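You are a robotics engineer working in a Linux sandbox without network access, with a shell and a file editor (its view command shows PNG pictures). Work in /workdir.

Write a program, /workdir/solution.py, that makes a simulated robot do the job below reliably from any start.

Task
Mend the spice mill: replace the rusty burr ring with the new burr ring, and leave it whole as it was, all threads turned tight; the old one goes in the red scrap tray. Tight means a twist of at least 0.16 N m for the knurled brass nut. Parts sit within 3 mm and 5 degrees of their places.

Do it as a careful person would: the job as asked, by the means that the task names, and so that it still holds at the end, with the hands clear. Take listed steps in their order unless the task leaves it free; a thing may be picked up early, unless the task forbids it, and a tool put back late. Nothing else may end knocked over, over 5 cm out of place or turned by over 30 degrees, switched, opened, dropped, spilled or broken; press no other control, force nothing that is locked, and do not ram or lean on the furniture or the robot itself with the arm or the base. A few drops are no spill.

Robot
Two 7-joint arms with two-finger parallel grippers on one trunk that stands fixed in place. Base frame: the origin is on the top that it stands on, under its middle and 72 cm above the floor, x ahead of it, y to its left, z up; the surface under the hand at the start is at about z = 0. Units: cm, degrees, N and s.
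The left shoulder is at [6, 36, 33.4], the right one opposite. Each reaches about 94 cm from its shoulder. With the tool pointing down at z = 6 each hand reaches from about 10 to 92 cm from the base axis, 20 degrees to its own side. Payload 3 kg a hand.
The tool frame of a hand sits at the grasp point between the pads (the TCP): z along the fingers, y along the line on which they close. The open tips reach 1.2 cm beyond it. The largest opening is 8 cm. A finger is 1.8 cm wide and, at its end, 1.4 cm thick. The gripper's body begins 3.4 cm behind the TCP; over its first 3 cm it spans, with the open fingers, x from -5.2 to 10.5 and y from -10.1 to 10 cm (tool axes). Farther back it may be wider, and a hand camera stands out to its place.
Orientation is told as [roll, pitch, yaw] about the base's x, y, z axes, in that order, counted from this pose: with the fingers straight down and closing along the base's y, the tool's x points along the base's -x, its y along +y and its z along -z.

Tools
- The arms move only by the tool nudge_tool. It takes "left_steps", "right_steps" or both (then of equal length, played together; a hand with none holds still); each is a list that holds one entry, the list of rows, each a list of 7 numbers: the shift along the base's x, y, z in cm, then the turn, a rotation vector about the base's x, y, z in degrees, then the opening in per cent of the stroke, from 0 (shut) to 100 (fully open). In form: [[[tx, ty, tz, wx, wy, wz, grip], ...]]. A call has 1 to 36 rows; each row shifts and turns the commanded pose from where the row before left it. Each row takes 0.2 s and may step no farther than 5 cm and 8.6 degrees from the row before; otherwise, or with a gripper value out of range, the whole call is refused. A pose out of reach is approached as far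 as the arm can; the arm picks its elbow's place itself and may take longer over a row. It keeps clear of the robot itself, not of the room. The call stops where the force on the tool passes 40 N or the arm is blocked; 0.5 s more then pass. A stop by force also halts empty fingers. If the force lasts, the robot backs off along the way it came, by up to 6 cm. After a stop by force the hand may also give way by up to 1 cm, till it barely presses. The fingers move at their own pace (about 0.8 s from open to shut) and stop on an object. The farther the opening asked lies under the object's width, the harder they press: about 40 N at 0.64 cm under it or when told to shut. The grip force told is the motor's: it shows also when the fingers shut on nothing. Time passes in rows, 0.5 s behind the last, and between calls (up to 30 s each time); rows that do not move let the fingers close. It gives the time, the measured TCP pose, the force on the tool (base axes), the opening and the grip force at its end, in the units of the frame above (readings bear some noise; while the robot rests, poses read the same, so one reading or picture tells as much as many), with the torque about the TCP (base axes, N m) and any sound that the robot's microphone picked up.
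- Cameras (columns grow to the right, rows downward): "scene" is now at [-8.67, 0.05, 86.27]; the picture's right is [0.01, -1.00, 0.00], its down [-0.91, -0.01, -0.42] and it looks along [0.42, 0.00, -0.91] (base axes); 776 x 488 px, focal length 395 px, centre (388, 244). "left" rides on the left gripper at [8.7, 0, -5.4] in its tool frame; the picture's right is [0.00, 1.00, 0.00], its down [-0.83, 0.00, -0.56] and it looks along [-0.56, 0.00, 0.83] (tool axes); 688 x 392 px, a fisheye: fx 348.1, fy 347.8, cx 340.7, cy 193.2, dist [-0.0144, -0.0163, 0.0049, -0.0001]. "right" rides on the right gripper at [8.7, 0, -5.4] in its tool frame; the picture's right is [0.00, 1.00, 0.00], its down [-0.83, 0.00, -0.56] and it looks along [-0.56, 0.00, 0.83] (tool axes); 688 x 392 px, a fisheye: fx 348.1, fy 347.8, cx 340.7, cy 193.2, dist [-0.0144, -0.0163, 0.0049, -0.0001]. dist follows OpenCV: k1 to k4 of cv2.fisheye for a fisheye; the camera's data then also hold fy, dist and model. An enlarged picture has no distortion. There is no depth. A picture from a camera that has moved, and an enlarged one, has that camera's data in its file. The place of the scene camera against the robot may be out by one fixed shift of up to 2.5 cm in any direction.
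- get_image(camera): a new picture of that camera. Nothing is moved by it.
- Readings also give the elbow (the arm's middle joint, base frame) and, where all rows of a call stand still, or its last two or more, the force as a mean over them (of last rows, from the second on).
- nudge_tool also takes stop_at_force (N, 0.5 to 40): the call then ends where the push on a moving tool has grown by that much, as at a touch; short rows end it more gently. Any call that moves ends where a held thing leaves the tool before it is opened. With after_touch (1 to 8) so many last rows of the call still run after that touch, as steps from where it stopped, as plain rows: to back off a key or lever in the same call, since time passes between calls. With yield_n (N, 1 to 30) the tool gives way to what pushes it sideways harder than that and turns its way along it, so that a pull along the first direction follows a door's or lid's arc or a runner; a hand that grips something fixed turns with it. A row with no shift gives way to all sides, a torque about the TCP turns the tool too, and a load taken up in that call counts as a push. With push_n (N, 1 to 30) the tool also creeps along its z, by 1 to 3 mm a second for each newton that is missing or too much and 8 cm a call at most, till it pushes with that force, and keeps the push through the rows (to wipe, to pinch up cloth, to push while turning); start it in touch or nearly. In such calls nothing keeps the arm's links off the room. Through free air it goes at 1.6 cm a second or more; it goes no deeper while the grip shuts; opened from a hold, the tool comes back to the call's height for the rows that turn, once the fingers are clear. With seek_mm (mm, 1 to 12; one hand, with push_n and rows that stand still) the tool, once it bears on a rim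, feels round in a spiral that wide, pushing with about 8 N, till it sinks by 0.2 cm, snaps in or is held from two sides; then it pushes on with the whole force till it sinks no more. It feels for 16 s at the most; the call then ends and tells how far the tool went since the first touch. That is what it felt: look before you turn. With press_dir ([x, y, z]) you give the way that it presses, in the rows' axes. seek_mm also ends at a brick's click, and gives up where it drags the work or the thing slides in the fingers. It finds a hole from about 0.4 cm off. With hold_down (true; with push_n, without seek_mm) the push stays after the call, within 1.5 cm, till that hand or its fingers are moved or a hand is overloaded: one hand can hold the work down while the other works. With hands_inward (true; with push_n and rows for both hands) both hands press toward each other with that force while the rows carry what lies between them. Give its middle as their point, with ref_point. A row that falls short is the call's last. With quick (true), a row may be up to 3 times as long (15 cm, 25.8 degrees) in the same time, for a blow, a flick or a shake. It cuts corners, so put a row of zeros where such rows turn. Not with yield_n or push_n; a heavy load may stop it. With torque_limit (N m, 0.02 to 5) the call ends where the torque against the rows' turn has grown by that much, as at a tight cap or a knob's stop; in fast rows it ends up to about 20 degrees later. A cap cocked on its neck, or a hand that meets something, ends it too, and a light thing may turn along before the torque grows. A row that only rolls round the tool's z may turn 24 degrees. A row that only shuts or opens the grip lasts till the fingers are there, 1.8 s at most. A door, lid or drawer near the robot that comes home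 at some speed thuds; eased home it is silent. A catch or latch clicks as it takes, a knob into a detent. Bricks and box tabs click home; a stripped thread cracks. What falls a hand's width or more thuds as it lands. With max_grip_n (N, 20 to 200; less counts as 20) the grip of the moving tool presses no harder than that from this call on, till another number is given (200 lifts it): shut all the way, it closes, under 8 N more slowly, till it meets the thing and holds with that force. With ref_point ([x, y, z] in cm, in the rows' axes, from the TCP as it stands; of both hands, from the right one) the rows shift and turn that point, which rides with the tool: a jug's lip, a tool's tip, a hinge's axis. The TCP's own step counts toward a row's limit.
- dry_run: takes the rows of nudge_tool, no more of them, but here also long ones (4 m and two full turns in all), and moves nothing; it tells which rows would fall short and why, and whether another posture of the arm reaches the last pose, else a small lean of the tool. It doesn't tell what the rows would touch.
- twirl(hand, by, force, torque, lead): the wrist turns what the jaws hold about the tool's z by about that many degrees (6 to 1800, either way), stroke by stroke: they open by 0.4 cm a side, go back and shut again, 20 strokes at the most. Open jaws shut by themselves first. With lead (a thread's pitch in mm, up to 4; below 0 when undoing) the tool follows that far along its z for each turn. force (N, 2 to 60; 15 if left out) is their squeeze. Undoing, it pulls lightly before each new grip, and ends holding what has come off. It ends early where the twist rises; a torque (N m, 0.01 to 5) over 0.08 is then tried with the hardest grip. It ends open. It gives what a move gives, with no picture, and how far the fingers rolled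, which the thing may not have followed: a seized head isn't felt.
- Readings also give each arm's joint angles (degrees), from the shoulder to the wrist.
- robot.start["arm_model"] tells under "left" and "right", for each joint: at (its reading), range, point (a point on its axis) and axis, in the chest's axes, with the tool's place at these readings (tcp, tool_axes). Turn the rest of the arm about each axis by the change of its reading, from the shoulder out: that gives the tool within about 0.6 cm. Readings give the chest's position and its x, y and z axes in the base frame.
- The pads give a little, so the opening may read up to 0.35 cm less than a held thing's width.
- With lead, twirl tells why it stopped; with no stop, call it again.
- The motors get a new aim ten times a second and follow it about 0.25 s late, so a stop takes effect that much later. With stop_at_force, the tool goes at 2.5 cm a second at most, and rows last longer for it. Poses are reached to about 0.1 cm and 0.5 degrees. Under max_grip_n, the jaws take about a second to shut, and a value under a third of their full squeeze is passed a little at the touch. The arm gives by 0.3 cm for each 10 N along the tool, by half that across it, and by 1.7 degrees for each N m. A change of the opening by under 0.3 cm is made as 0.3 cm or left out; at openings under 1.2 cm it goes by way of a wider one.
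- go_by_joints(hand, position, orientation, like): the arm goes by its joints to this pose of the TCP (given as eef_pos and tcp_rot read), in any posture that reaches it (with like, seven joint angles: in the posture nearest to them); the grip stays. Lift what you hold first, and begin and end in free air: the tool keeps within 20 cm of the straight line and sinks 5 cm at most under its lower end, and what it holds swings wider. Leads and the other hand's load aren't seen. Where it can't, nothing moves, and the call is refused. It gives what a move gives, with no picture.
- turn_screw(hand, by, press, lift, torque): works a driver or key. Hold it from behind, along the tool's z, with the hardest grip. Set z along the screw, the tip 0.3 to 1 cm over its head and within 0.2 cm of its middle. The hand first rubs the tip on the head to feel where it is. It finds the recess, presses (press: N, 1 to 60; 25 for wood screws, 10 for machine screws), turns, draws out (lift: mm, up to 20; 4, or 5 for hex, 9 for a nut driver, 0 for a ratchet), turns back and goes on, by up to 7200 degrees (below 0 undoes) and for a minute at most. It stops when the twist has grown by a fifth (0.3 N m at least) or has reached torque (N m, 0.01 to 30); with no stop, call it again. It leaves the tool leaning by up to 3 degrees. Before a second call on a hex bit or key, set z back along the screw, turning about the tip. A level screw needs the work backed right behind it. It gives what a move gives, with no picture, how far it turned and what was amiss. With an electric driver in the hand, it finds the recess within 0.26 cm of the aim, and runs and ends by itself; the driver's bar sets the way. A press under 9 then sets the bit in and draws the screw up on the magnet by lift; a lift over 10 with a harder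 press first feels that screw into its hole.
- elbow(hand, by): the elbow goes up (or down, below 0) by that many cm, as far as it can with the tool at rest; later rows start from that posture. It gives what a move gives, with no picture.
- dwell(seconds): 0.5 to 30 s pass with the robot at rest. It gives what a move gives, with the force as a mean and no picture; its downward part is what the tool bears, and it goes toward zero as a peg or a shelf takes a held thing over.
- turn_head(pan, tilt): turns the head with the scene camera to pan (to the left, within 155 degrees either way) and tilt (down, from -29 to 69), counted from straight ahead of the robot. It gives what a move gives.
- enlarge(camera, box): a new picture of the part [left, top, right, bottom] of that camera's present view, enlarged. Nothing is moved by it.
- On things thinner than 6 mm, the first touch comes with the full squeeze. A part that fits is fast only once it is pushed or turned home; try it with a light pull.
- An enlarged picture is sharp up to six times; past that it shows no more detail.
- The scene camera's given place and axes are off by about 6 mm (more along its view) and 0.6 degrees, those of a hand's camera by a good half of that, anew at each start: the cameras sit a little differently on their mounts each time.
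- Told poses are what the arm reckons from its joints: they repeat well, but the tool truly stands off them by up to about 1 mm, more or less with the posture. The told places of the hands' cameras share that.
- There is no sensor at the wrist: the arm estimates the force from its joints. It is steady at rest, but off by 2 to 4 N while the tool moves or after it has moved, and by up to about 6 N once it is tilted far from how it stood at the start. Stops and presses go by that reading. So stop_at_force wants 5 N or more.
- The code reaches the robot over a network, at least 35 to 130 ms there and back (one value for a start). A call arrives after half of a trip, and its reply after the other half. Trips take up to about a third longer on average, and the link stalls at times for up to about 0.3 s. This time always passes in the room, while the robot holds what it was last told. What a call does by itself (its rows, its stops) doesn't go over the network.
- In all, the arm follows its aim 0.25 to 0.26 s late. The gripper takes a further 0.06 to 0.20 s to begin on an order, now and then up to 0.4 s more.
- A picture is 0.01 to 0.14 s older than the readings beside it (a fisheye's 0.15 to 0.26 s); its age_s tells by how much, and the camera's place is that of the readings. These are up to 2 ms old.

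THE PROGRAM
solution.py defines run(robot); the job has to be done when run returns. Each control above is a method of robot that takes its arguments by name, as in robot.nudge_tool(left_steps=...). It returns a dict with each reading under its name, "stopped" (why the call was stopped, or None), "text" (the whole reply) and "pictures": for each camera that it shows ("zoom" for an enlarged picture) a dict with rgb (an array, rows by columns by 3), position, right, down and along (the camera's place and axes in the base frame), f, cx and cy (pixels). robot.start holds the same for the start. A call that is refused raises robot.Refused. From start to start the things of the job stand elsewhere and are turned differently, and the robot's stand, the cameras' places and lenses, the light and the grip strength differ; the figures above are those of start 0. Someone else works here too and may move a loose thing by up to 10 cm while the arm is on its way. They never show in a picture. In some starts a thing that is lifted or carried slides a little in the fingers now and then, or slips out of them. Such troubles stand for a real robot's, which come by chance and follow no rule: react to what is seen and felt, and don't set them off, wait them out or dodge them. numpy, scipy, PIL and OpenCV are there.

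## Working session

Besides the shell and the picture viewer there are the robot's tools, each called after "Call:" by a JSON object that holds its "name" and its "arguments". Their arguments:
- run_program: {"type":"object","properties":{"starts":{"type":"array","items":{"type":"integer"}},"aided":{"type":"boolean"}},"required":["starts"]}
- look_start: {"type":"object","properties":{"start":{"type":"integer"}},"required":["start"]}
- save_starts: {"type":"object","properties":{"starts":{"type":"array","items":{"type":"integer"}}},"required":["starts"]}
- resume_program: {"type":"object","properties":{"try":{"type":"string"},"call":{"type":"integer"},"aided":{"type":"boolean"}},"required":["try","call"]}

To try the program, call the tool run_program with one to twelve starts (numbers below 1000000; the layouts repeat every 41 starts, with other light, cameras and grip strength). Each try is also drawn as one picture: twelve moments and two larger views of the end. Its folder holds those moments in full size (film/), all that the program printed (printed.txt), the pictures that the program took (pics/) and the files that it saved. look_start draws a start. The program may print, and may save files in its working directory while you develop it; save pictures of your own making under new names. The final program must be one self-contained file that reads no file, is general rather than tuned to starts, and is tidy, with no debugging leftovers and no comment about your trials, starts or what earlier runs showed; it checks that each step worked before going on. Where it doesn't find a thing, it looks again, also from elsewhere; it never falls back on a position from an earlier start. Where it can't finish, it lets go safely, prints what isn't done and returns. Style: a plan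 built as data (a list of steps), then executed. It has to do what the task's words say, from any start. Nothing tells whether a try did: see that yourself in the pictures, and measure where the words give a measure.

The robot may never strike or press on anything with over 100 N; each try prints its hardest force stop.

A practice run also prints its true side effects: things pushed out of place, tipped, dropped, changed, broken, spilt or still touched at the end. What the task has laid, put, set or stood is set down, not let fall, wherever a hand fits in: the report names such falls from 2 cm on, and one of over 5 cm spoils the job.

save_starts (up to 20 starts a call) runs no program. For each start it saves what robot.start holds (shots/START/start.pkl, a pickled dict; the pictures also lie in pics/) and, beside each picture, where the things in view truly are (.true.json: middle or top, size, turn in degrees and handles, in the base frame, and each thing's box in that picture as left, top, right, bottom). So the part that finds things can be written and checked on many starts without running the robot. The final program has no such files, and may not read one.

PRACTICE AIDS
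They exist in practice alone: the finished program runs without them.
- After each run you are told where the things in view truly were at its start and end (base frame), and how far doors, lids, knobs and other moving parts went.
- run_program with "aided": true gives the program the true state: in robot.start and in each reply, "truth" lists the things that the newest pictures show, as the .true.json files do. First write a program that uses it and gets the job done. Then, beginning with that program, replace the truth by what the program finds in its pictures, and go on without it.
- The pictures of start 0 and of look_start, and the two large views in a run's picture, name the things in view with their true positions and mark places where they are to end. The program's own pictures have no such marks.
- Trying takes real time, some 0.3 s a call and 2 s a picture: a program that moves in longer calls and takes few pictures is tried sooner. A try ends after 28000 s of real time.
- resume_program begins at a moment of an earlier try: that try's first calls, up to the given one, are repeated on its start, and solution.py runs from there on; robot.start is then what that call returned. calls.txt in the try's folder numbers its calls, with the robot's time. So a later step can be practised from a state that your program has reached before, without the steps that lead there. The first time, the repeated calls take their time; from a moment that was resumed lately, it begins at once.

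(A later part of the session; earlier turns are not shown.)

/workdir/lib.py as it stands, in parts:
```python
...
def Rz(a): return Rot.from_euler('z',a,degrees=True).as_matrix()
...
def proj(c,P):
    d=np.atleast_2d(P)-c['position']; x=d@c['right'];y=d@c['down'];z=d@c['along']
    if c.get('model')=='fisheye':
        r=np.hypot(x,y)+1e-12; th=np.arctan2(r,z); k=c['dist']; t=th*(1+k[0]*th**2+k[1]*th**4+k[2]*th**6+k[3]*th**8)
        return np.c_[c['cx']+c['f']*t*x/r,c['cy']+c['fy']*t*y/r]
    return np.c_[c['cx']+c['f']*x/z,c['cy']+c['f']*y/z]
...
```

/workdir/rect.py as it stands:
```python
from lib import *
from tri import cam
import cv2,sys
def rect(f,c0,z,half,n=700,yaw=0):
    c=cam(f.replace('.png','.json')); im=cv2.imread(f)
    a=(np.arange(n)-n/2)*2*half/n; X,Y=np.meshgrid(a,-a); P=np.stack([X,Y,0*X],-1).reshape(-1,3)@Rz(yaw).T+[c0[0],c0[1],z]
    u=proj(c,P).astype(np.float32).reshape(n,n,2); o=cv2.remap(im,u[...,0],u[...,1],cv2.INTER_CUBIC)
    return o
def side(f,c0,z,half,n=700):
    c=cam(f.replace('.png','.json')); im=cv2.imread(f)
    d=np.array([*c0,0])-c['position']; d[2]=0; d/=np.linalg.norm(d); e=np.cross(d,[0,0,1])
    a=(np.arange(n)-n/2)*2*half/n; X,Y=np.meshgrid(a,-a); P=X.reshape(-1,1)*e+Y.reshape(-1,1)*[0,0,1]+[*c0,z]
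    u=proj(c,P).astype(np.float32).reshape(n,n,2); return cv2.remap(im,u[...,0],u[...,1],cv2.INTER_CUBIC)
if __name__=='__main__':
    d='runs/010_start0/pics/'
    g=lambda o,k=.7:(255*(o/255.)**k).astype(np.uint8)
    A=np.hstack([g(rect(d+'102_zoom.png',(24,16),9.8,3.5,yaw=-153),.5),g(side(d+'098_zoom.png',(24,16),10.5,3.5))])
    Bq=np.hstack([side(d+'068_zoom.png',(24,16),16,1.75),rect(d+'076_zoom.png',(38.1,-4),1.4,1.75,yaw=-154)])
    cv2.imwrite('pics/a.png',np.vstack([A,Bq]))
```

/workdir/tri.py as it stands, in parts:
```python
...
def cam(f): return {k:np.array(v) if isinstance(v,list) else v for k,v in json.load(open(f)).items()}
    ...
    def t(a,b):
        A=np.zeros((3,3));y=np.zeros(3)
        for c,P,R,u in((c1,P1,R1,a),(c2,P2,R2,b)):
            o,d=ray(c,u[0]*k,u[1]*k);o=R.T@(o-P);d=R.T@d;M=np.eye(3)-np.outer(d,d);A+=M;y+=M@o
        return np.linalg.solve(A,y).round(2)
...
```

View /workdir/pics/a.png

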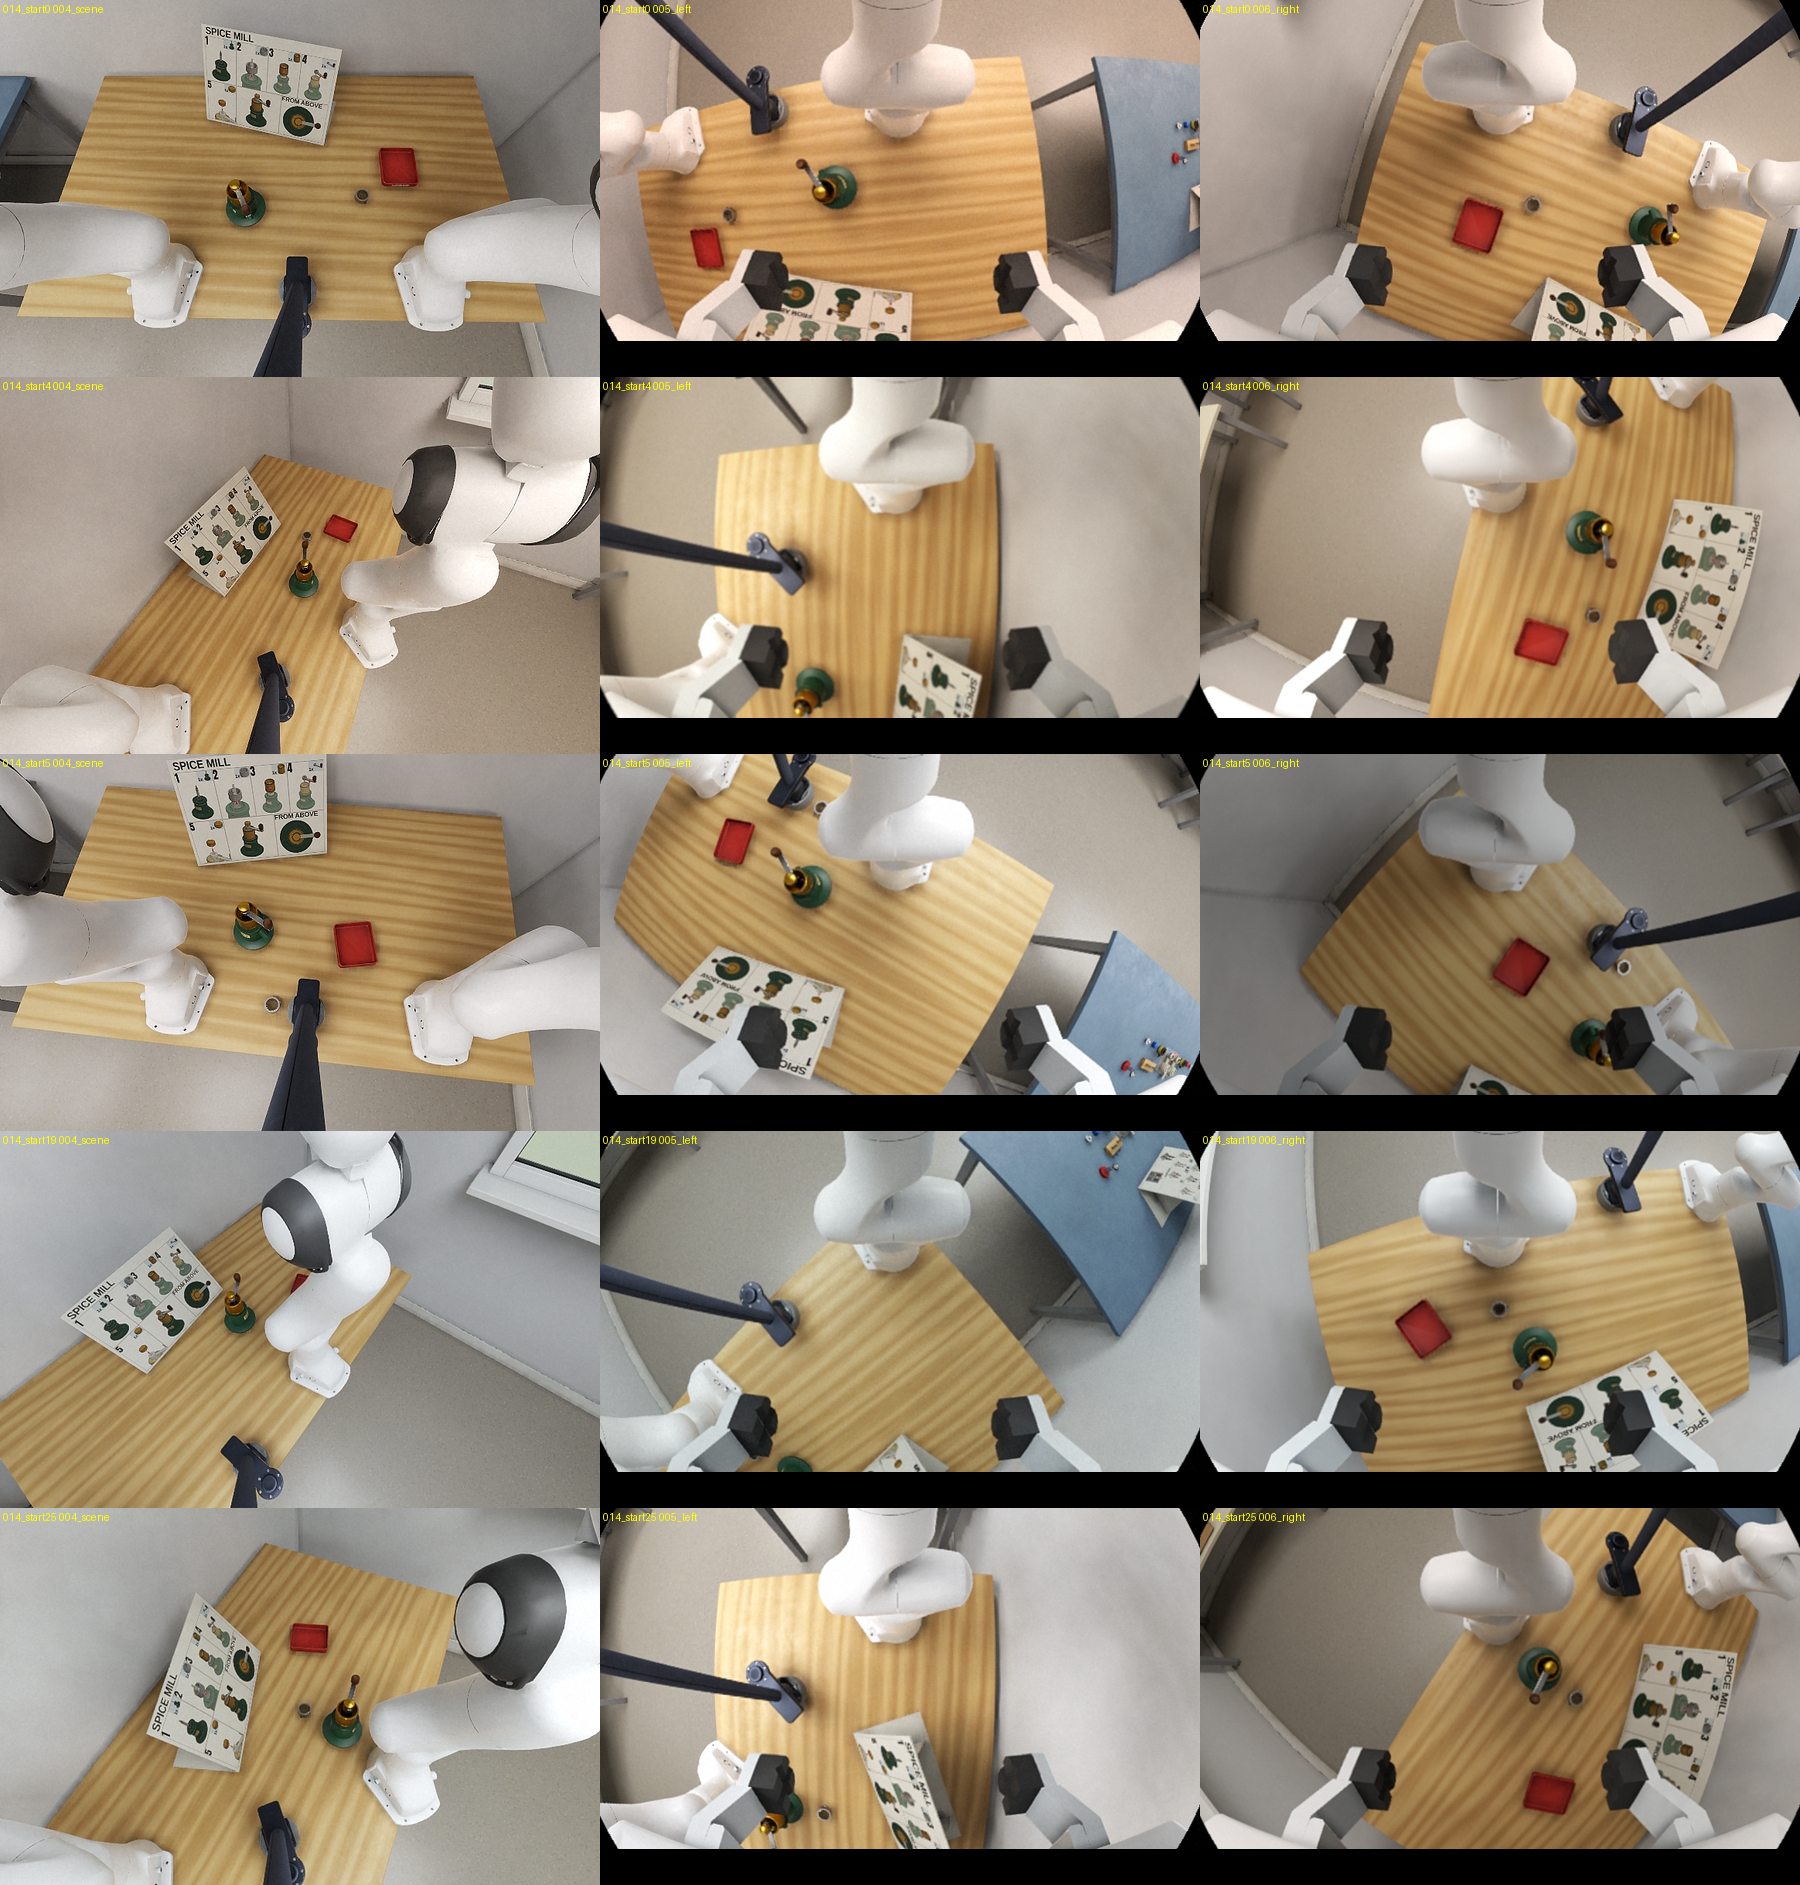

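```bash
cd /workdir; cat > t2.py <<'E'
from lib import *
import cv2,json
def top(c,z=0,res=3.):
    X,Y=np.meshgrid(np.arange(110,-40,-1/res),np.arange(100,-110,-1/res),indexing='ij'); P=np.stack([X,Y,0*X+z],-1).reshape(-1,3)
    u=proj(c,P).astype(np.float32); u[(P-c['position'])@c['along']<1]=-9; u=u.reshape(*X.shape,2); return cv2.remap(c['rgb'],u[...,0],u[...,1],cv2.INTER_LINEAR)
rows=[]
for s in (0,4,19):
    d=pickle.load(open(f'runs/014_start{s}/survey.pkl','rb')); row=[]
    T={t['name']:t for t in json.load(open(f'shots/{s}/pics/000_scene.true.json'))['things']}
    for c in d['pics'].values():
        o=top(c); px=lambda p:(int((100-p[1])*3),int((110-p[0])*3))
        L=T['leaflet']; R=Rz(L['yaw'])[:2,:2]; pts=[np.array(L['centre'][:2])+R@[a*21,b*9.65] for a,b in((1,1),(1,-1),(-1,-1),(-1,1))]
        cv2.polylines(o,[np.array([px(p) for p in pts])],True,(0,0,255)); cv2.circle(o,px(T['green spice mill']['centre']),18,(255,0,255)); cv2.circle(o,px((0,0)),2,(255,0,0),-1)
        hsv=cv2.cvtColor(top(c),cv2.COLOR_RGB2HSV); m=((hsv[...,0]>10)&(hsv[...,0]<28)&(hsv[...,1]>95)).astype(np.uint8); m=cv2.morphologyEx(m,cv2.MORPH_OPEN,np.ones((7,7)))
        r=cv2.minAreaRect(cv2.findNonZero(m)); print(s,np.round([110-r[0][1]/3,100-r[0][0]/3],1),np.round(np.array(r[1])/3,1),round(r[2],1))
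        row.append(o)
    rows.append(np.hstack(row))
cv2.imwrite('pics/a.png',np.vstack(rows)[...,::-1])
from rect import side
cv2.imwrite('pics/b.png',side('runs/011_start0/pics/135_left.png',(0,0),20,25,500))
from tri import cam
print(cam('runs/011_start0/pics/135_left.json')['position'])
E
python3 t2.py
```

```text
0 [41.   4.8] [ 94.7 137.7] 90.0
0 [35.6  5.9] [139.7  84.2] 0.5
0 [34.7  5.8] [ 84.  141.7] 90.0
4 [ 40.  -14.7] [ 85.9 132. ] 45.9
4 [17.8  4.5] [84.9 89. ] 45.2
4 [ 35.5 -11.3] [ 87.4 137.9] 45.0
19 [ 39.2 -23.2] [ 89.7 136.3] 90.0
19 [38.  -2.1] [107.   71.5] 14.3
19 [ 38.6 -25.1] [147.1  77.8] 6.1
[25.76 35.88 27.94]
```

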